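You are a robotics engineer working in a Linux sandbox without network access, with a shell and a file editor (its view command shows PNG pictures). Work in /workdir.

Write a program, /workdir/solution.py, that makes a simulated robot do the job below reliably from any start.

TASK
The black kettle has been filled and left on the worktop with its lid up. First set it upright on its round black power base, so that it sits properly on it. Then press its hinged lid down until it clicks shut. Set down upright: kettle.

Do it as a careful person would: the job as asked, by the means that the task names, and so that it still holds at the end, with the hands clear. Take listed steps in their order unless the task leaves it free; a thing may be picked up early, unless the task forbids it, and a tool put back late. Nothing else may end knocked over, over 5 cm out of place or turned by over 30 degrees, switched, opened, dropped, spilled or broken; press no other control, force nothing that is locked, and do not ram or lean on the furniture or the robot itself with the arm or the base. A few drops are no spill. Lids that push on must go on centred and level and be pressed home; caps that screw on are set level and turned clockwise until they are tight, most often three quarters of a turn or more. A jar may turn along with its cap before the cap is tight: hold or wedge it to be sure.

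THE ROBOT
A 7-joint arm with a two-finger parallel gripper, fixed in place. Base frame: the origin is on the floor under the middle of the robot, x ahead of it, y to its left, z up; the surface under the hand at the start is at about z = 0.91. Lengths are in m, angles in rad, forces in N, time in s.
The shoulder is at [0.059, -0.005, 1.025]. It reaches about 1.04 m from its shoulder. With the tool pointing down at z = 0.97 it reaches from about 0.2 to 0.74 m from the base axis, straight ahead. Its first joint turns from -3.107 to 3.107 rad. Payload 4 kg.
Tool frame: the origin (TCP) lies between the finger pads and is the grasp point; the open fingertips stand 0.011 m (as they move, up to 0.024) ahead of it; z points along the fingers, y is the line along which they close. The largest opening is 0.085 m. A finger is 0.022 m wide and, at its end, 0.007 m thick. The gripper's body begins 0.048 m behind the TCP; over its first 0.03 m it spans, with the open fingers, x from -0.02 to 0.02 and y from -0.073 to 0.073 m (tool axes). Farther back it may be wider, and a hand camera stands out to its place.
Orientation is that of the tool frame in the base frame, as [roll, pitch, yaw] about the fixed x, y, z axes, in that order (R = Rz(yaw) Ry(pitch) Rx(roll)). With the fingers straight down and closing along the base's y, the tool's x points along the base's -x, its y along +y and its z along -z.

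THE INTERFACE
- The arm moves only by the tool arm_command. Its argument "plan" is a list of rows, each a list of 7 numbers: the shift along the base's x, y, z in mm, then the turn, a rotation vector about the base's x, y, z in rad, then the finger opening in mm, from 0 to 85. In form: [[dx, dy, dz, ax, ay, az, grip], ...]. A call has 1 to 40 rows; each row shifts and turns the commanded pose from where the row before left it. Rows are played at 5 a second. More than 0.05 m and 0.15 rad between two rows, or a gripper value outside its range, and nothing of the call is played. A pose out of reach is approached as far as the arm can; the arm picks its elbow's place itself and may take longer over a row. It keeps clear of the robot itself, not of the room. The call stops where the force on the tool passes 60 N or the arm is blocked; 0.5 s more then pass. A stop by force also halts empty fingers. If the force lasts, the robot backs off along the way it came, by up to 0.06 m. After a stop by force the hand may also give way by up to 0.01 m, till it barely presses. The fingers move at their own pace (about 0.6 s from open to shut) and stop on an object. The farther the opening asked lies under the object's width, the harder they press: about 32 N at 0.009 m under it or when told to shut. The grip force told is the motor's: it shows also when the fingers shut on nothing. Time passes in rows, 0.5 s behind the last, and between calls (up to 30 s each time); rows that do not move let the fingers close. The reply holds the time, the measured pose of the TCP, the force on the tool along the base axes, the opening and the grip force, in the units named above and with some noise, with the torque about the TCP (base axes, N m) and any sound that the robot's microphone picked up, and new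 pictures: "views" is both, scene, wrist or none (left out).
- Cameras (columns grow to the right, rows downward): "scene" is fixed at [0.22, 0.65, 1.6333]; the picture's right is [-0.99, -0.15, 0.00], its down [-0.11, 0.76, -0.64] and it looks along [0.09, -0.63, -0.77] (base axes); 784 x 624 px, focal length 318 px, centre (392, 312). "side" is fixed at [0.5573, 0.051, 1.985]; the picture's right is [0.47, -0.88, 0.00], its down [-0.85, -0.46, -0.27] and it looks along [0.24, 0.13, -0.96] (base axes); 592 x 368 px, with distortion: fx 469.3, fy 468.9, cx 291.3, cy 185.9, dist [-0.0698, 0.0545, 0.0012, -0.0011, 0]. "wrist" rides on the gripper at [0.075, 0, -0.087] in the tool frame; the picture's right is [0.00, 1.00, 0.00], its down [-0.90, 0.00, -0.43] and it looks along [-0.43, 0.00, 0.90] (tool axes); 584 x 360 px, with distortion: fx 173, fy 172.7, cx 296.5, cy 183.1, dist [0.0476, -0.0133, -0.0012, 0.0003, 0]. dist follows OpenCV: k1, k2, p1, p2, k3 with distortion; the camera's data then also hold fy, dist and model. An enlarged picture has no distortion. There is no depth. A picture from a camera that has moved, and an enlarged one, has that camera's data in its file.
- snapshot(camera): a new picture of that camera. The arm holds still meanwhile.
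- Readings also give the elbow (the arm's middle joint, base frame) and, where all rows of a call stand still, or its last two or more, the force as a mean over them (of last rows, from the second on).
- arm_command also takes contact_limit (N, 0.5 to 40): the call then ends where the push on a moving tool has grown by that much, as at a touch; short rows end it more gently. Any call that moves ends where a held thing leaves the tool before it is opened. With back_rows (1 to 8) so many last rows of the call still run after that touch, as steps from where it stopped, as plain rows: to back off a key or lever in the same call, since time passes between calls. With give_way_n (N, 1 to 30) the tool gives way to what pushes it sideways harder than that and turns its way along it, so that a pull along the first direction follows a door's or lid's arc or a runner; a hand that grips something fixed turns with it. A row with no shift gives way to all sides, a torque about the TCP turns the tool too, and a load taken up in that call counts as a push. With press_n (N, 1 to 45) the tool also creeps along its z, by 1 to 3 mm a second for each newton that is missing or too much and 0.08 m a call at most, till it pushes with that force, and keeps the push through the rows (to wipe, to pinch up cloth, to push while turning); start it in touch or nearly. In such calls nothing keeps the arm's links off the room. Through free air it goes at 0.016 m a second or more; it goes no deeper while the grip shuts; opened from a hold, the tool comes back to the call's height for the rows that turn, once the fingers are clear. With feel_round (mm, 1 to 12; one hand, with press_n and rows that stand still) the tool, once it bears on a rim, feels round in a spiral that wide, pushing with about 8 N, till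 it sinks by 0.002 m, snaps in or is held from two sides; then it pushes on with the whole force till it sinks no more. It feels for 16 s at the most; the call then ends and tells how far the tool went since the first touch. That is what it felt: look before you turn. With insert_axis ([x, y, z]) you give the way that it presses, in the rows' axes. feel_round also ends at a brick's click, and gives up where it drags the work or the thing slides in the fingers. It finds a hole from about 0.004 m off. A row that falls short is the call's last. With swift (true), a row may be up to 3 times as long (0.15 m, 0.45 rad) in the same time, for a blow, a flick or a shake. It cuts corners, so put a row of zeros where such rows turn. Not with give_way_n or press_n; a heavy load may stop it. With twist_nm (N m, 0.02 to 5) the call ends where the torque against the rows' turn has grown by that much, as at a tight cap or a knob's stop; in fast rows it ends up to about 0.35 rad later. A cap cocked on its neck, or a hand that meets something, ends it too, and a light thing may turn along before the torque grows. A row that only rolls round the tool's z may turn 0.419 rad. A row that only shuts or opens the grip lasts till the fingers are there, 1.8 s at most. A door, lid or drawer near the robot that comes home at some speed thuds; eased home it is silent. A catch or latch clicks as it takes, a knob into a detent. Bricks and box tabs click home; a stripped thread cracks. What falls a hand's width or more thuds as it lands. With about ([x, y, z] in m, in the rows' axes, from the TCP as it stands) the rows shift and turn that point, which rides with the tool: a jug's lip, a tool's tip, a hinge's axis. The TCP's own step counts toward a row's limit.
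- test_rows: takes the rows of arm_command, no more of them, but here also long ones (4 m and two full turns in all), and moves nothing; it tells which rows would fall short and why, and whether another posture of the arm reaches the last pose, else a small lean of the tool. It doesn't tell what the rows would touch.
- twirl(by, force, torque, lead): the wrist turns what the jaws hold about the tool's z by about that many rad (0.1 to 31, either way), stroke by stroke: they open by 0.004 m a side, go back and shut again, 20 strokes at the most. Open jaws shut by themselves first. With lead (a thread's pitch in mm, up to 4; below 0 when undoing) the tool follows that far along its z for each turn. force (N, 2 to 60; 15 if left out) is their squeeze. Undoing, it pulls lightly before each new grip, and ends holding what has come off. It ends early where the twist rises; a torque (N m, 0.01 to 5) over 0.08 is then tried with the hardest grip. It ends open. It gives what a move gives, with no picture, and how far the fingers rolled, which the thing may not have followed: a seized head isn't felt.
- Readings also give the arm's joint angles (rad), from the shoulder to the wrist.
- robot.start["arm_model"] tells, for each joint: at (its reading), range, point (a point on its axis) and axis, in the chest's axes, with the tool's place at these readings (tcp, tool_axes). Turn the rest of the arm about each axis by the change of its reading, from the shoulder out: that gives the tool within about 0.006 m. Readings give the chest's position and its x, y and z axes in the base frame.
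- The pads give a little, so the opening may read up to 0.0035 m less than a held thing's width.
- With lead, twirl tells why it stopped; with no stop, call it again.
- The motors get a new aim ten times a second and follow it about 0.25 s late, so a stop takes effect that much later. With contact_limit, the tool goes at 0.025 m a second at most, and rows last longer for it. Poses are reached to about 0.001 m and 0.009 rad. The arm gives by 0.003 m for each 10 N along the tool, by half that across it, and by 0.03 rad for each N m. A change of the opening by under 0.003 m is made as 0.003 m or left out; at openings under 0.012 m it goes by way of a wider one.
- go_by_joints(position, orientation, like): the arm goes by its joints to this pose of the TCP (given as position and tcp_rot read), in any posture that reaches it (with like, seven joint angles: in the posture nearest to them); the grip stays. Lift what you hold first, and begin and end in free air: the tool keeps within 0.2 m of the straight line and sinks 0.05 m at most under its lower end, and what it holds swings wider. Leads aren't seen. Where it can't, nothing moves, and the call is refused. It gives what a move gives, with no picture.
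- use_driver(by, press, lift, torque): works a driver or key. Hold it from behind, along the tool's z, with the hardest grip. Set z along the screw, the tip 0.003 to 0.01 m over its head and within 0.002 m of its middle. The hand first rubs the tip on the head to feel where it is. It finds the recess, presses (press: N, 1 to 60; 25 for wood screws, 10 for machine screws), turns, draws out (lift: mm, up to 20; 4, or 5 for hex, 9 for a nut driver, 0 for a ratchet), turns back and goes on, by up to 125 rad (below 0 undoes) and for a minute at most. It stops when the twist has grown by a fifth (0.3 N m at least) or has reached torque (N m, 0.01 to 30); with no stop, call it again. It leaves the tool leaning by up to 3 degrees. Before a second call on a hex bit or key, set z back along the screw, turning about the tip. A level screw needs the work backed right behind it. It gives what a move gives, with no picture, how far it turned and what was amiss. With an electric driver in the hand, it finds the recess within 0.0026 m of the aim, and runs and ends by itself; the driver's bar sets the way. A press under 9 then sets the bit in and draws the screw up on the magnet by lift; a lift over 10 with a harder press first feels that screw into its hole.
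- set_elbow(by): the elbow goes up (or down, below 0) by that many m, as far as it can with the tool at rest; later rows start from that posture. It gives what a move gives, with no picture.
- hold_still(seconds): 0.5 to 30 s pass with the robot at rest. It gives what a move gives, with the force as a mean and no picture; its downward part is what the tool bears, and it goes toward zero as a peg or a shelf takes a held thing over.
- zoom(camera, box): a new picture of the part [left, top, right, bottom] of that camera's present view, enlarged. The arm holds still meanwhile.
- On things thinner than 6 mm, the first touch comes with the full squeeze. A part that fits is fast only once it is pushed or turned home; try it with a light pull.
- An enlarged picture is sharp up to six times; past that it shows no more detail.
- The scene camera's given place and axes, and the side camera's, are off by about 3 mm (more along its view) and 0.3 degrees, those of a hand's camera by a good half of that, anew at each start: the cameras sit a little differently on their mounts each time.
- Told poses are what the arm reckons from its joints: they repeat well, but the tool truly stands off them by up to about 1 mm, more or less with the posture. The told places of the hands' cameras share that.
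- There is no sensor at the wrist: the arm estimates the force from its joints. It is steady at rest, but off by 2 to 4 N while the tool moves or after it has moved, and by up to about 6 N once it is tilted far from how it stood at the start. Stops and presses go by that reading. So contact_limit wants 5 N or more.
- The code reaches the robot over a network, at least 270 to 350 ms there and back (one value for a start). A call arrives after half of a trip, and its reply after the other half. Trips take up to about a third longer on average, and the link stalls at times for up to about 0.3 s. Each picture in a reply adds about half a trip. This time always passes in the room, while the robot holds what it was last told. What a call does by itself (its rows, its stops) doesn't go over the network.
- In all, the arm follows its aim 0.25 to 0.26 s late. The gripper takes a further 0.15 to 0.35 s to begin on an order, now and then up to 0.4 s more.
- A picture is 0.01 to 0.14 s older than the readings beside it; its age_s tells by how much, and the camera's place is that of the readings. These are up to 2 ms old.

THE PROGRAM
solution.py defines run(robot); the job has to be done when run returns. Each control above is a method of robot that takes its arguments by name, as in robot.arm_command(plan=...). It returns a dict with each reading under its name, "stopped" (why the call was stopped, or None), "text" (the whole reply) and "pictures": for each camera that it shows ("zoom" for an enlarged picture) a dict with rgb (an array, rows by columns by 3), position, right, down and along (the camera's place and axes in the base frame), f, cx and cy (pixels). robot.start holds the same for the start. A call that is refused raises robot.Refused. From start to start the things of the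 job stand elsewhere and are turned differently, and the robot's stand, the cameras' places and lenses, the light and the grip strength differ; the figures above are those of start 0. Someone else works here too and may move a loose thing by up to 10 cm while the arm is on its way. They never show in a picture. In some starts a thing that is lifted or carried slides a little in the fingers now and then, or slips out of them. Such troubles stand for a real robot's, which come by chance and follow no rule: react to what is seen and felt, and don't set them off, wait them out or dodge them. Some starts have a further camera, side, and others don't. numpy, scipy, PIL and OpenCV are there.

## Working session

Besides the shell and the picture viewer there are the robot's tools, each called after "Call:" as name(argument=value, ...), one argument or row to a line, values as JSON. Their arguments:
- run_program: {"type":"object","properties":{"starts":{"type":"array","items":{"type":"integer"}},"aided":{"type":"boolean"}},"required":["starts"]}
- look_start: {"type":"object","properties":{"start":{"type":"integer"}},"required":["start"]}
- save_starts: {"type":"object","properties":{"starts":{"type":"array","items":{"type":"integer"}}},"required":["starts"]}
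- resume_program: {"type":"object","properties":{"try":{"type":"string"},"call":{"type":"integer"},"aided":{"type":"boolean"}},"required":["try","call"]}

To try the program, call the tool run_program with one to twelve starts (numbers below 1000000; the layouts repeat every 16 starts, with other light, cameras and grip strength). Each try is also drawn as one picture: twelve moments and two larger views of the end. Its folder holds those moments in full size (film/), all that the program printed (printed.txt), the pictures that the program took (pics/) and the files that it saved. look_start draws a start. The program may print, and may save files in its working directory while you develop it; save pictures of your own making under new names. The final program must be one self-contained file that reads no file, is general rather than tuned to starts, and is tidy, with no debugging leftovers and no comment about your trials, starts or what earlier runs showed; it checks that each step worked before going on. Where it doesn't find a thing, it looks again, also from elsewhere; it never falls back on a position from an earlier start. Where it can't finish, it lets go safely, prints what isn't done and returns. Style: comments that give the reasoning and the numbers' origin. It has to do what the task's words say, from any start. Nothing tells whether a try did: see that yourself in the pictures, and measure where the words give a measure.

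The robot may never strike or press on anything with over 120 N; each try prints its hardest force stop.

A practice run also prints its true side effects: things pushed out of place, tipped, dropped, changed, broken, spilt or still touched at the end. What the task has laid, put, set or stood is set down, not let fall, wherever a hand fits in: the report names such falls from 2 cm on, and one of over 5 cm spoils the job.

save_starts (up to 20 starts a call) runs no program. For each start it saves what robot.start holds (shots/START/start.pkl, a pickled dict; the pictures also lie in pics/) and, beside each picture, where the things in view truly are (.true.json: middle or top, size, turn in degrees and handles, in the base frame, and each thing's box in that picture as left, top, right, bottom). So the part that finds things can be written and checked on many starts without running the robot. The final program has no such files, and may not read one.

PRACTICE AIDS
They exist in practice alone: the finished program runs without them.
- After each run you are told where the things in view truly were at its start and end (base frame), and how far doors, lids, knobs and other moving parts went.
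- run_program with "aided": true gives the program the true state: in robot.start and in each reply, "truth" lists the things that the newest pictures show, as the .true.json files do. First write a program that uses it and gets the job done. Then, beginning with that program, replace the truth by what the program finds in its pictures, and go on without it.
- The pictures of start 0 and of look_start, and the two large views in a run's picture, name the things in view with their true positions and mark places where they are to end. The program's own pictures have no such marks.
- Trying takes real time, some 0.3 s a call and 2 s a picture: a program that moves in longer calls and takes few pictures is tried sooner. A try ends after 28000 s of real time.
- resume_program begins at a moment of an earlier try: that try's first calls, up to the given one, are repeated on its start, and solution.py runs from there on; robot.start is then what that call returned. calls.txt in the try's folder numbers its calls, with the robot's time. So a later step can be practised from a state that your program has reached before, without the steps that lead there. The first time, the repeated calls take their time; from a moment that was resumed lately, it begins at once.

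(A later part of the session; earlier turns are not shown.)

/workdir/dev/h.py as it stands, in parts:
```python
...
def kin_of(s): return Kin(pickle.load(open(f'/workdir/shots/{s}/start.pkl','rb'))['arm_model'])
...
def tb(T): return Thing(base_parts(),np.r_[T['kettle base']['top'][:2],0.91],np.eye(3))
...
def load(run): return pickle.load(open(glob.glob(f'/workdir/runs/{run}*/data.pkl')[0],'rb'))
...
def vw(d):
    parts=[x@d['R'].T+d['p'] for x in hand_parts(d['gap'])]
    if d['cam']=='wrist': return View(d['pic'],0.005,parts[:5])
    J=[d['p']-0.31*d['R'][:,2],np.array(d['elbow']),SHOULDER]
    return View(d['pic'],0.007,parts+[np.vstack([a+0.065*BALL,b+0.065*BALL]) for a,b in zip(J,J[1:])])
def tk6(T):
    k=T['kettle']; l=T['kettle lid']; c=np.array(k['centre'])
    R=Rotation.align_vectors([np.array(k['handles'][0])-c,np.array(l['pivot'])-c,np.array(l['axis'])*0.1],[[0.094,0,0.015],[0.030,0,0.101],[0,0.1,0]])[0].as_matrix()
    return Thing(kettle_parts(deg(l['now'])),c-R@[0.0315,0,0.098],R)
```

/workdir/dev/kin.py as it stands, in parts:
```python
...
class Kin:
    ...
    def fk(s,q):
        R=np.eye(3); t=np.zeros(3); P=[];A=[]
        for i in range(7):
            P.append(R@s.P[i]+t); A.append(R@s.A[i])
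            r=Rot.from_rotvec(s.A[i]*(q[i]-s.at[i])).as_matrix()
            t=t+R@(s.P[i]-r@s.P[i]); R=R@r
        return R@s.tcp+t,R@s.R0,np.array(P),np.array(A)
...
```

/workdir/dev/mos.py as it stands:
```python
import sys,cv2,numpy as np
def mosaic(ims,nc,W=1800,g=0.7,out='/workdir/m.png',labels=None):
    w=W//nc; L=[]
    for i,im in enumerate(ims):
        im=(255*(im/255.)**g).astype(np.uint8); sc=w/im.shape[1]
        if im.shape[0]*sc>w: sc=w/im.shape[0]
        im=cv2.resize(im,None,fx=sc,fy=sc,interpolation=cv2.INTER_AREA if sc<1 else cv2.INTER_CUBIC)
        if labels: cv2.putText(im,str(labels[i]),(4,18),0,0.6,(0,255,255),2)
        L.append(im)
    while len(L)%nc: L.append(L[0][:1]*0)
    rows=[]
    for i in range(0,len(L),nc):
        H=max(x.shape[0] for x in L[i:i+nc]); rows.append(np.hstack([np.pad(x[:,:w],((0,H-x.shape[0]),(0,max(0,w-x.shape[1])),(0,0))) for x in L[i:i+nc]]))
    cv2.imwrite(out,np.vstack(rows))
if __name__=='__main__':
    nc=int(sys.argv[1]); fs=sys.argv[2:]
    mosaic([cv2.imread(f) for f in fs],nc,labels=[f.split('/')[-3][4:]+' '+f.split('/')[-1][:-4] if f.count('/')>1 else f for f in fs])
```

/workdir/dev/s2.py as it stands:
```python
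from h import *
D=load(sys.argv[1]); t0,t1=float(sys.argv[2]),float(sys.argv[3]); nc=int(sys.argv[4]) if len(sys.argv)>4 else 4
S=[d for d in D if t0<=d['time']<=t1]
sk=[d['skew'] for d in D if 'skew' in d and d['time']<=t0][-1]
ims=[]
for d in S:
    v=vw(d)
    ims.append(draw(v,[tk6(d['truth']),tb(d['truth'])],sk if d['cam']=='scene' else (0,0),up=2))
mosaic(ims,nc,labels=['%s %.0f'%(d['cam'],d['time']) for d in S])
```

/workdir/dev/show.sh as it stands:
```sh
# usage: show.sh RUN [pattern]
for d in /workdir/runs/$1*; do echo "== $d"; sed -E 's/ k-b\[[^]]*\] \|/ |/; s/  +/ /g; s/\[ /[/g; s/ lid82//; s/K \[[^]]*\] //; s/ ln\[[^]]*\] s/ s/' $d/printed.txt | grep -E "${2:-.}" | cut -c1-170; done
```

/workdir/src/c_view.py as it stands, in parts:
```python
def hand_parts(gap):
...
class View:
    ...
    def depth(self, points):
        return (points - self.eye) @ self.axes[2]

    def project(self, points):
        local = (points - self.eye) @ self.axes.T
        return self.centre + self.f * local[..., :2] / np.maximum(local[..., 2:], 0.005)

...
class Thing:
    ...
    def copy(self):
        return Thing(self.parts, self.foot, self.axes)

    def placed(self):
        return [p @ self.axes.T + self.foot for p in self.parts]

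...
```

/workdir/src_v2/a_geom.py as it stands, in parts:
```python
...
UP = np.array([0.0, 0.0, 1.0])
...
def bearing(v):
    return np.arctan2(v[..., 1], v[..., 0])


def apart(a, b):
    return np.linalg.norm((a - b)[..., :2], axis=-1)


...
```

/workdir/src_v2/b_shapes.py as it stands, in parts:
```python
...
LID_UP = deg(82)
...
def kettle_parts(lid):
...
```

```bash
cd /workdir; sh dev/show.sh 030_start16 | grep -v -E "swing|STOP stopped in row [0-9]*: the force" | cut -c1-135 | head -24; sh dev/show.sh 030_start16 " (base|route) " | cut -c1-120
```

```text
== /workdir/runs/030_start16
 12.6 survey y135 s0.40 B s0.48 | eK[2 0 0] ey0.2 eB[4 -3] T k-b[-37 363 0] ln[0.1 0.3] by0 | F[0 -2 2] g85.1/0
 17.8 find 1.43 0.5 0.3
 17.8 kettle y134 s0.50 B s0.48 | eK[1 0 0] ey-0.3 eB[4 -3] T k-b[-37 363 0] ln[0.1 0.3] by0 | F[0 -1 3] g85.1/0
 21.9 base y134 s0.50 B s0.73 | eK[1 0 0] ey-0.3 eB[1 -3] T k-b[-37 363 0] ln[0.1 0.3] by0 | F[0 -2 1] g85.1/0
 21.9 route [-162.0, 132.0, 115.0] [-46.0, 37.0, 115.0] 1.0
 31.8 ready y134 s0.56 B s0.73 | eK[-1 -1 0] ey-0.3 eB[1 -3] T k-b[-37 363 0] ln[0.1 0.3] by0 | F[0 -3 3] g47.3/0 q[0.1 0.5 -0.1 1.9 -2
 46.7 hold y135 s0.50 B s0.70 | eK[-1 -1 -3] ey-0.8 eB[2 -2] T k-b[-36 363 39] ln[1.4 -0.3] by0 | F[-1 -1 -12] g44.8/18 q[0.2 0.6 -0.1 
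 51.6 hold y128 s0.55 B s0.77 | eK[1 -1 -1] ey0.1 eB[2 -2] T k-b[-82 278 40] ln[1.3 -0.9] by0 | F[1 -2 -11] g44.8/18 q[0.2 0.4 -0. 1.8 
 56.0 hold y120 s0.71 B s0.45 | eK[1 -1 -1] ey0.1 eB[2 -2] T k-b[-128 198 31] ln[0.6 1. ] by0 | F[1 -2 -11] g44.8/24 q[0.1 0.3 -0. 2. -
 60.5 hold y115 s0.58 B s0.61 | eK[2 -1 0] ey-0.0 eB[3 -3] T k-b[-168 130 27] ln[-0.6 0.5] by0 | F[-1 -1 -12] g45.1/25 q[-0. 0.3 0. 2.1
 64.7 hold y115 s0.64 B s0.59 | eK[4 -1 -1] ey0.6 eB[3 -3] T k-b[-138 108 27] ln[-0. 0.4] by0 | F[0 -2 -10] g45.1/25 q[-0.1 0.3 0. 2. -
 68.0 hold y116 s0.64 B s0.57 | eK[4 0 -1] ey0.8 eB[3 -3] T k-b[-108 80 27] ln[0.6 0. ] by0 | F[1 -2 -11] g45.1/24 q[-0.1 0.4 0.1 1.9 -
 71.5 hold y115 s0.65 B s0.51 | eK[3 -1 -1] ey0.4 eB[4 -3] T k-b[-77 59 28] ln[0.3 0.1] by0 | F[0 -1 -11] g45.1/24 q[-0.1 0.4 0.1 1.8 -
 74.9 hold y116 s0.64 B s0.60 | eK[4 -1 -1] ey0.5 eB[4 -3] T k-b[-48 38 27] ln[-0.3 0.4] by2 | F[-1 -1 -12] g45.1/25 q[-0.2 0.5 0.1 1.7
 78.6 hold y116 s0.59 B s0.74 | eK[3 1 -1] ey0.4 eB[3 -3] T k-b[-22 17 28] ln[0.4 0.4] by2 | F[0 -2 -11] g45.1/24 q[-0.2 0.6 0.1 1.6 -1
 81.6 hold y116 s0.66 B s0.71 | eK[4 1 -1] ey0.6 eB[3 -3] T k-b[0 -5 27] ln[0.8 -0.1] by2 | F[-1 -1 -11] g45.1/24 q[-0.2 0.6 0.1 1.5 -1
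 84.9 down y115 s0.66 B s0.71 | eK[1 1 -2] ey-0.3 eB[2 -2] T k-b[1 -5 24] ln[2.5 0.9] by2 | F[-4 0 -6] g44.8/22
101.4 find 1.43 0.54 0.72
101.4 kettle y109 s0.54 B s0.71 | eK[2 -1 -3] ey-0.5 eB[2 -5] T k-b[2 -1 21] ln[2. 3.5] by-1 | F[0 -3 3] g46.5/0
108.3 base y110 s0.62 B s0.71 | eK[3 -2 -1] ey0.4 eB[3 -3] T k-b[2 -1 21] ln[2. 3.5] by-1 | F[-1 -1 2] g46.5/0
108.3 route [-162.0, 132.0, 115.0] [-46.0, 37.0, 115.0] 0.0
124.2 ready y110 s0.63 B s0.71 | eK[1 -1 2] ey0.7 eB[3 -3] T k-b[2 -1 21] ln[2. 3.5] by-1 | F[0 -1 3] g46.5/0 q[-0.4 0.5 -0. 1.9 -1.9 0
136.6 hold y106 s0.58 B s0.74 | eK[1 0 -1] ey0.5 eB[2 -4] T k-b[-10 -3 23] ln[1.7 1.3] by-1 | F[0 -2 -11] g44.4/17 q[-0.2 0.6 -0. 1.6 -
== /workdir/runs/030_start16
 21.9 base y134 s0.50 B s0.73 | eK[1 0 0] ey-0.3 eB[1 -3] T k-b[-37 363 0] ln[0.1 0.3] by0 | F[0 -2 1] g85.1/0
 21.9 route [-162.0, 132.0, 115.0] [-46.0, 37.0, 115.0] 1.0
108.3 base y110 s0.62 B s0.71 | eK[3 -2 -1] ey0.4 eB[3 -3] T k-b[2 -1 21] ln[2. 3.5] by-1 | F[-1 -1 2] g46.5/0
108.3 route [-162.0, 132.0, 115.0] [-46.0, 37.0, 115.0] 0.0
173.1 base y113 s0.50 B s0.57 | eK[0 -1 0] ey-0.3 eB[2 -3] T k-b[-163 130 0] ln[0.1 -0. ] by-1 | F[0 -2 3] g46.9/0
173.1 route [-162.0, 132.0, 105.0] [-46.0, 37.0, 105.0] 1.0
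248.0 base y103 s0.57 B s0.72 | eK[2 -2 -1] ey0.8 eB[2 -2] T k-b[-1 1 21] ln[0.7 4.2] by-3 | F[-2 -1 2] g46.5/0
248.0 route [-163.0, 132.0, 115.0] [-46.0, 37.0, 115.0] 0.0
313.2 base y114 s0.50 B s0.58 | eK[0 -2 0] ey-0.7 eB[1 -2] T k-b[-162 133 0] ln[-0. 0.1] by-3 | F[0 -2 4] g46.5/0
313.2 route [-163.0, 132.0, 105.0] [-46.0, 37.0, 105.0] 1.0
388.8 base y104 s0.58 B s0.72 | eK[2 0 -1] ey0.7 eB[2 -2] T k-b[0 -2 21] ln[1.6 3.9] by-4 | F[-1 -2 1] g46.5/0
388.8 route [-162.0, 132.0, 115.0] [-46.0, 37.0, 115.0] 0.0
452.7 base y114 s0.50 B s0.57 | eK[1 -2 0] ey-0.2 eB[1 -2] T k-b[-164 133 0] ln[-0.2 -0. ] by-4 | F[0 -2 3] g46.5/0
452.7 route [-162.0, 132.0, 105.0] [-46.0, 37.0, 105.0] 1.0
510.9 base y87 s0.59 B s0.57 | eK[1 0 -3] ey-0.2 eB[2 -3] T k-b[-89 69 19] ln[12.5 8.1] by-4 | F[-1 -2 1] g45.8/0
510.9 route [-183.0, 102.0, 105.0] [-52.0, 29.0, 105.0] 0.0
574.3 base y106 s0.50 B s0.62 | eK[1 0 0] ey0.1 eB[2 -2] T k-b[-176 99 0] ln[-0. -0.1] by-4 | F[-1 -1 2] g45.8/0
574.3 route [-39.0, 206.0, 115.0] [-11.0, 58.0, 115.0] 1.0
655.0 base y110 s0.60 B s0.73 | eK[2 -2 -1] ey0.8 eB[2 -3] T k-b[0 1 20] ln[0.2 3.5] by-8 | F[-2 -3 1] g46.5/0
655.0 route [-163.0, 132.0, 116.0] [-46.0, 37.0, 116.0] 0.0
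720.7 base y116 s0.51 B s0.57 | eK[0 -1 0] ey-0.2 eB[2 -4] T k-b[-158 131 0] ln[0.1 0.2] by-8 | F[0 -3 3] g46.5/0
720.7 route [-163.0, 132.0, 105.0] [-46.0, 37.0, 105.0] 1.0
796.6 base y100 s0.57 B s0.69 | eK[0 2 -2] ey-0.4 eB[2 -2] T k-b[3 1 21] ln[0.2 3.9] by-9 | F[0 -1 2] g46.5/0
796.6 route [-163.0, 131.0, 106.0] [-46.0, 37.0, 106.0] 0.0
```

```bash
cd /workdir/dev; cat > s7.py <<'E'
from h import *
D=load('030_start16'); ims=[];L=[]
for i,d in enumerate(D):
    if d.get('tag')=='base' and apart(tk6(d['truth']).foot,tb(d['truth']).foot)>0.17 and int(d['time']) in (21,173,720):
        for e in (D[i-1],d):
            v=vw(e); c=v.project(tb(d['truth']).foot+0.02*UP).astype(int); r=int(v.f*0.125/v.depth(tb(d['truth']).foot))
            ims.append(e['pic']['rgb'][max(0,c[1]-r):c[1]+r,max(0,c[0]-r):c[0]+r,::-1].copy()); L.append('%s %d'%(e['cam'],e['time']))
        print(d['truth'].get('kettle cord'),d['truth']['kettle base'])
mosaic(ims[0::2]+ims[1::2],3,labels=L[0::2]+L[1::2],g=0.6)
E
python3 s7.py
```

```text
None {'name': 'kettle base', 'top': [0.841, -0.134, 0.927], 'size': [0.02, 0.02], 'yaw': 0.0}
{'name': 'kettle cord', 'centre': [0.928, -0.176, 1.002], 'corners': [[0.973, -0.247, 1.163], [0.843, -0.059, 0.918], [0.843, -0.059, 0.918], [0.973, -0.247, 1.148]], 'top_z': 1.17} {'name': 'kettle base', 'top': [0.842, -0.133, 0.928], 'size': [0.02, 0.02], 'yaw': -1.0, 'centre': [0.842, -0.133, 0.923], 'tilt': 1, 'foot_top_z': [0.909, 0.936]}
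{'name': 'kettle cord', 'centre': [0.931, -0.172, 1.002], 'corners': [[0.973, -0.246, 1.163], [0.854, -0.057, 0.918], [0.854, -0.057, 0.918], [0.973, -0.246, 1.163]], 'top_z': 1.17} {'name': 'kettle base', 'top': [0.843, -0.131, 0.928], 'size': [0.02, 0.02], 'yaw': -8.0, 'centre': [0.843, -0.131, 0.923], 'tilt': 1, 'foot_top_z': [0.909, 0.936]}
```

View /workdir/m.png

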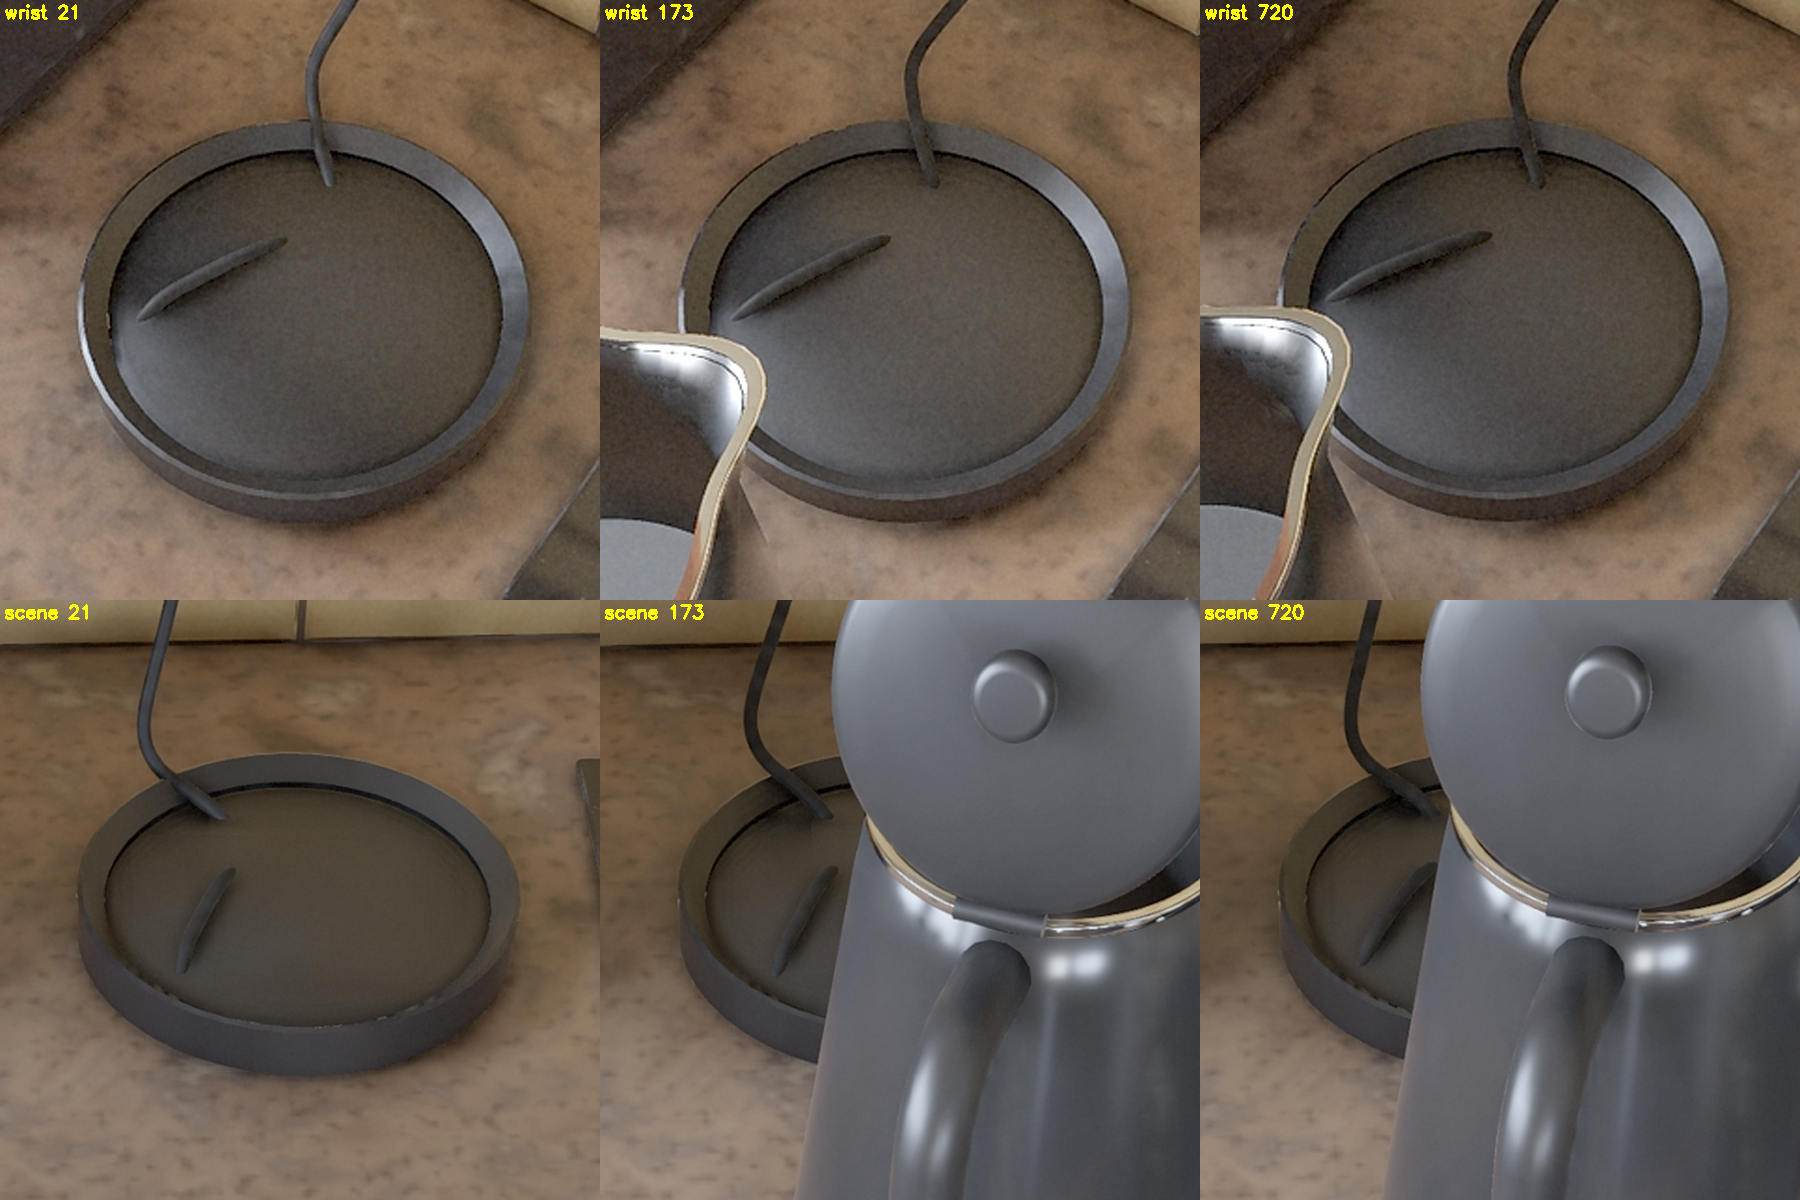

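```bash
cd /workdir; grep -E "^ *[0-9.]+ base" runs/030_start25/printed.txt | cut -c1-130; sed -n 14,40p runs/030_start25/printed.txt | grep -E "swi|ready" | sed -E 's/K \[.*\| F/F/' | cut -c1-170; sed -n 28,44p runs/030_start25/calls.txt; cat runs/030_start21/calls.txt; ls runs/030_start25/film
```

```text
 27.8 base      K [600  92 910] y-58 ln[-0. -0.] s0.45 B s0.70 k-b[-249  255    0] | eK[2 6 0] ey0.1 eB[4 2] T k-b[-247  251    0]
 68.4 base      K [586  87 910] y-136 ln[-0. -0.] s0.49 B s0.71 k-b[-260  249    0] | eK[0 4 0] ey-0.2 eB[1 3] T k-b[-259  248    
108.2 base      K [585 107 910] y167 ln[-0. -0.] s0.52 B s0.72 k-b[-262  269    0] | eK[1 4 0] ey-0.0 eB[2 3] T k-b[-261  268    0
203.3 base      K [ 843 -154  928] y126 ln[-1.8  0. ] s0.52 B s0.60 k-b[-5  9 18] | eK[-1  6  2] ey0.4 eB[2 2] T k-b[-1  5 16] ln[
277.5 base      K [673 -45 910] y106 ln[-0. -0.] s0.47 B s0.63 k-b[-173  116    0] | eK[2 3 0] ey0.3 eB[1 4] T k-b[-174  117    0]
371.0 base      K [ 843 -157  928] y123 ln[-1.7  0.1] s0.52 B s0.70 k-b[-6  6 18] | eK[1 7 2] ey1.2 eB[4 2] T k-b[-3  1 16] ln[0.1
444.9 base      K [676 -47 910] y102 ln[-0. -0.] s0.45 B s0.63 k-b[-171  114    0] | eK[4 4 0] ey0.3 eB[3 3] T k-b[-172  114    0]
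540.2 base      K [ 841 -156  928] y124 ln[-1.6  0.2] s0.53 B s0.69 k-b[-7  6 18] | eK[2 6 2] ey1.0 eB[4 2] T k-b[-5  2 16] ln[-0.
616.5 base      K [674 -49 910] y100 ln[-0. -0.] s0.44 B s0.63 k-b[-171  111    0] | eK[3 4 0] ey0.6 eB[3 4] T k-b[-172  111    0]
707.6 base      K [ 842 -156  927] y123 ln[-1.5  0. ] s0.49 B s0.68 k-b[-5  5 17] | eK[3 6 1] ey0.7 eB[4 2] T k-b[-3  1 16] ln[ 0.
773.8 base      K [670 -47 910] y98 ln[-0. -0.] s0.48 B s0.64 k-b[-175  112    0] | eK[3 3 0] ey0.1 eB[3 3] T k-b[-176  112    0] 
867.1 base      K [ 840 -157  928] y123 ln[-1.3  0.2] s0.51 B s0.68 k-b[-7  4 18] | eK[2 6 2] ey0.9 eB[4 1] T k-b[-5 -1 16] ln[ 0.
   swing [ 0.3 -0.4  0.   1.7  0.1  1.  -0.1] [-0.2 -0.1  0.   1.6 -0.1  0.8  0.1] far top 1.45 low 1.26
 68.4 swivel    -55.12 -50.0 50.0
   swing [-0.2 -0.1  0.   1.6 -0.1  0.8  0.1] [ 0.2 -0.4  0.   1.6  0.2  1.2 -0.3] far top 1.45 low 1.26
 76.3 ready     F[1 0 0] g42.4/0 q[-0.  -0.3 -0.2  2.4  0.4  0.3 -0.7]
 89.0 swivelled F[-1 -5 -1] g23.1/44 q[ 0.5  0.4 -0.5  1.7  0.8  1.5 -2.3]
   swing [ 0.6  0.2 -0.6  1.1  0.9  1.9 -1.6] [ 0.3 -0.4  0.   1.7  0.1  1.  -0.1] far top 1.51 low 1.25
   swing [ 0.3 -0.4  0.   1.7  0.1  1.  -0.1] [-0.2 -0.1  0.   1.6 -0.   0.8  0.1] far top 1.45 low 1.26
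   swing [-0.2 -0.1  0.   1.6 -0.   0.8  0.1] [-0.  -0.4  0.   2.2 -0.   0.   0. ] far top 1.45 low 1.25
   swing [-0.  -0.4  0.   2.2 -0.   0.   0. ] [-1.7  0.6 -1.8  1.5 -0.3  1.2  1.4] far top 1.44 low 1.06
125.0 ready     F[1 0 0] g47.6/0 q[-1.4  1.  -1.4  2.  -0.1  0.8  1.8]
28 68.4 s go_by_joints
29 68.8 s snapshot
30 69.3 s snapshot
31 70.0 s zoom
32 70.7 s zoom
33 73.4 s go_by_joints
34 76.3 s arm_command
35 76.7 s zoom
36 77.3 s zoom
37 79.1 s arm_command
38 82.2 s arm_command
39 84.9 s arm_command
40 89.0 s arm_command
41 91.6 s arm_command
42 94.3 s arm_command
43 97.1 s arm_command
44 102.5 s go_by_joints
1 3.3 s arm_command
2 12.6 s go_by_joints
3 12.9 s snapshot
4 13.4 s snapshot
00_0s.png
01_41s.png
02_89s.png
03_131s.png
04_193s.png
05_259s.png
06_372s.png
07_498s.png
08_600s.png
09_687s.png
10_818s.png
11_898s.png
```

```bash
cd /workdir; python3 dev/mos.py 2 runs/030_start25/film/01_41s.png runs/030_start25/film/02_89s.png; cp m.png m1.png; cd dev; python3 s2.py 030_start25 194 204 3
```

```text
(no output)
```

View /workdir/m1.png

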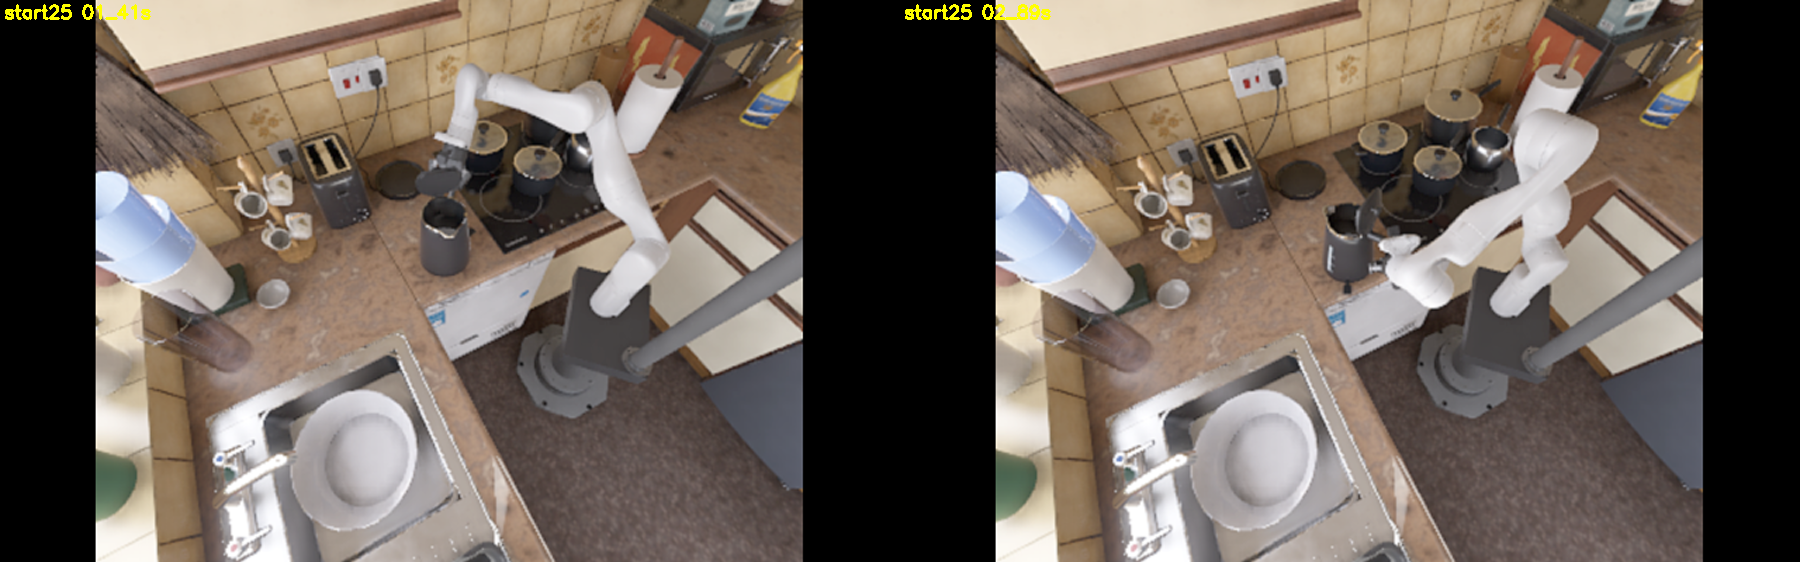

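View /workdir/m.png

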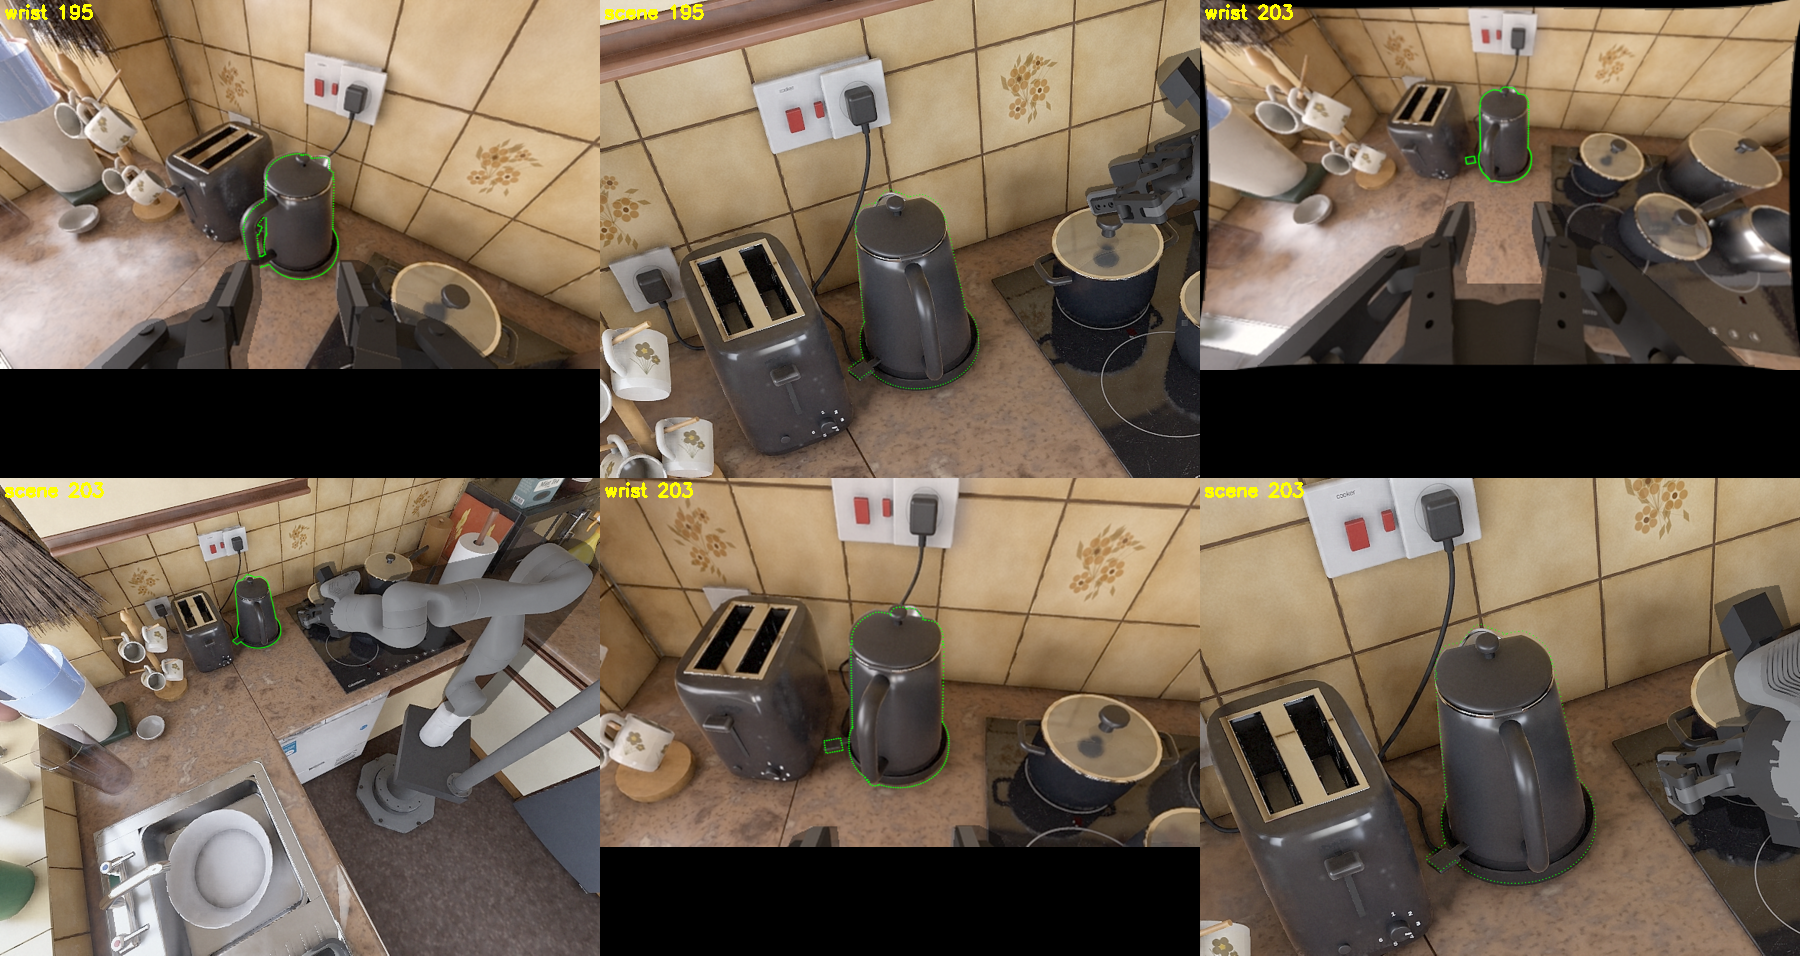

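```bash
cd /workdir/dev; cat kin.py; python3 - <<'E'
from h import *
K=kin_of(9)
D=load('030_start25'); T=[d for d in D if 102<d['time']<104][0]['truth']; k=tk6(T); k.parts=kettle_parts(LID_UP)
from scipy.spatial import ConvexHull
lid=np.vstack(k.placed()[3:5]); print('lid top',lid[lid[:,2].argmax()])
def dist(p,R):
    out=[]
    for part in hand_parts(0.042):
        h=ConvexHull(part@R.T+p); out.append((lid@h.equations[:,:3].T+h.equations[:,3]).max(1).min())
    return np.round(out,3)
q0=np.array([0.5,0.4,-0.5,1.7,0.8,1.5,-2.3]);q1=np.array([0.6,0.2,-0.6,1.1,0.9,1.9,-1.6]);q2=np.array([0.3,-0.4,0,1.7,0.1,1,-0.1])
for q in (q0,q1,(q1*3+q2)/4,(q1+q2)/2,(q1+q2*3)/4,q2):
    p,R=K.fk(q)[:2]; print(p,np.degrees([bearing(R[:,2]),np.arcsin(-R[2,2])]),dist(p,R))
E
```

```text
import numpy as np,pickle
from scipy.spatial.transform import Rotation as Rot
np.set_printoptions(precision=3,suppress=True,linewidth=200)
class Kin:
    def __init__(s,m,chest=(0,0,1.0249)):
        s.at=np.array(m['at']); s.lim=np.array(m['range']); s.P=np.array(m['point'])+chest; s.A=np.array(m['axis']); s.A/=np.linalg.norm(s.A,axis=1)[:,None]
        s.tcp=np.array(m['tcp'])+chest; s.R0=np.array(m['tool_axes']).T
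    def fk(s,q):
        R=np.eye(3); t=np.zeros(3); P=[];A=[]
        for i in range(7):
            P.append(R@s.P[i]+t); A.append(R@s.A[i])
            r=Rot.from_rotvec(s.A[i]*(q[i]-s.at[i])).as_matrix()
            t=t+R@(s.P[i]-r@s.P[i]); R=R@r
        return R@s.tcp+t,R@s.R0,np.array(P),np.array(A)
    def jac(s,q):
        p,R,P,A=s.fk(q); return p,R,np.vstack([np.cross(A,p-P).T,A.T])
    def ik(s,p,R,q0=None,ref=None):
        b=np.arctan2(p[1],p[0])
        ref=np.array([b,0.6,0,1.3,0,0.8,0.]) if ref is None else ref
        q=ref.copy() if q0 is None else np.array(q0,float)
        w=np.array([0,0,1,0,0.05,0,0.02])
        for it in range(300):
            pp,RR,J=s.jac(q); e=np.r_[p-pp,Rot.from_matrix(R@RR.T).as_rotvec()]
            Jp=J.T@np.linalg.inv(J@J.T+1e-4*np.eye(6))
            dq=Jp@e+0.3*(np.eye(7)-Jp@J)@(w*(ref-q))*(it<280)
            q+=dq*min(1,0.2/np.abs(dq).max())
        return q,np.linalg.norm(e)
lid top [0.543 0.147 1.212]
[0.437 0.151 1.032] [-58.806  50.364] [0.082 0.084 0.089 0.079 0.069 0.123 0.04  0.059 0.079]
[0.42  0.203 1.304] [-33.026  47.488] [0.135 0.164 0.135 0.17  0.205 0.239 0.239 0.292 0.257]
[0.423 0.176 1.291] [-24.438  50.715] [0.115 0.146 0.115 0.149 0.185 0.219 0.219 0.272 0.237]
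[0.423 0.149 1.28 ] [-12.446  52.594] [0.099 0.136 0.099 0.127 0.169 0.203 0.203 0.256 0.221]
[0.421 0.12  1.278] [ 1.32  50.004] [0.095 0.137 0.095 0.121 0.166 0.2   0.2   0.253 0.218]
[0.42  0.086 1.292] [10.742 41.472] [0.107 0.145 0.107 0.138 0.177 0.211 0.211 0.264 0.229]
```

```bash
cd /workdir && ls && wc -l src/*.py dev/hook.py && cat dev/build.sh dev/show.sh && cat src/a_geom.py src/b_shapes.py
```

```text
dev
m.png
m1.png
m_scene.png
m_side.png
pics
runs
shots
solution.py
src
src_old
src_v2
start0
tab.py
   47 src/a_geom.py
   26 src/b_shapes.py
  176 src/c_view.py
  120 src/d_find.py
  112 src/e_arm.py
  361 src/f_job.py
   55 dev/hook.py
  897 total
cd /workdir; cat src/[a-f]_*.py dev/hook.py $1 > solution.py; python3 -c "import solution"
# usage: show.sh RUN [pattern]
for d in /workdir/runs/$1*; do echo "== $d"; sed -E 's/ k-b\[[^]]*\] \|/ |/; s/  +/ /g; s/\[ /[/g; s/ lid82//; s/K \[[^]]*\] //; s/ ln\[[^]]*\] s/ s/' $d/printed.txt | grep -E "${2:-.}" | cut -c1-170; done
import cv2
import numpy as np
from scipy import ndimage
from scipy.spatial.transform import Rotation

UP = np.array([0.0, 0.0, 1.0])
TOP = 0.91
deg = np.radians


def unit(v):
    return v / np.linalg.norm(v, axis=-1, keepdims=True)


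def level(angle):
    return np.stack([np.cos(angle), np.sin(angle), np.zeros_like(angle)], -1)


def bearing(v):
    return np.arctan2(v[..., 1], v[..., 0])


def apart(a, b):
    return np.linalg.norm((a - b)[..., :2], axis=-1)


def wrap(angle):
    return (angle + np.pi) % (2 * np.pi) - np.pi


def turn(vector):
    return Rotation.from_rotvec(vector).as_matrix()


def turn_between(start, end):
    return Rotation.from_matrix(end @ start.T).as_rotvec()


def ring(radius, height, n=40):
    return radius * level(np.arange(n) * 2 * np.pi / n) + height * UP


def box(xs, ys, zs):
    return np.array([[x, y, z] for x in xs for y in ys for z in zs], float)


BALL = np.vstack([ring(np.cos(e), np.sin(e), 8) for e in (-1.2, -0.6, 0, 0.6, 1.2)])


HANDLE = np.array([(60, 178), (80, 181), (98, 180), (114, 172), (121, 158), (125, 113),
                   (126, 71), (119, 53), (104, 43), (74, 38)]) / 1000
BAR = 0.011
HINGE = np.array([0.0615, 0, 0.199])
LID_UP = deg(82)
RIM, SEAT = 0.023, 0.017


def kettle_parts(lid):
    body = np.vstack([ring(r, z) for r, z in ((76, 0), (78, 4), (78, 16), (60.5, 191), (57, 196))])
    spout = np.vstack([box([x], (-y, y), [z]) for x, y, z in ((-75, 4, 199), (-52, 25, 198), (-64, 5, 165))])
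    switch = box((97, 125), (-11.5, 11.5), (20, 25)) @ turn(deg(-60) * UP).T
    plate = np.vstack([ring(58, 198.5), ring(58, 201), [(-13, 0, 213)]])
    plate[:, 0] = np.maximum(plate[:, 0], -42)
    knob = np.vstack([ring(11, 217, 16), ring(11, 225, 16)]) + (-13, 0, 0)
    hoops = [ring(BAR, 0, 16) @ turn([0, np.arctan2(dr, dz), 0]).T + (r, 0, z)
             for (r, z), (dr, dz) in zip(HANDLE, np.gradient(HANDLE, axis=0))]
    return ([p / 1000 for p in (body, spout, switch)]
            + [(p / 1000 - HINGE) @ turn([0, lid, 0]).T + HINGE for p in (plate, knob)]
            + [np.vstack(pair) for pair in zip(hoops, hoops[1:])])


def base_parts():
    return [np.vstack([ring(r, z, 48) for r, z in ((90, 0), (90, 12), (88.5, 23))]) / 1000]
```

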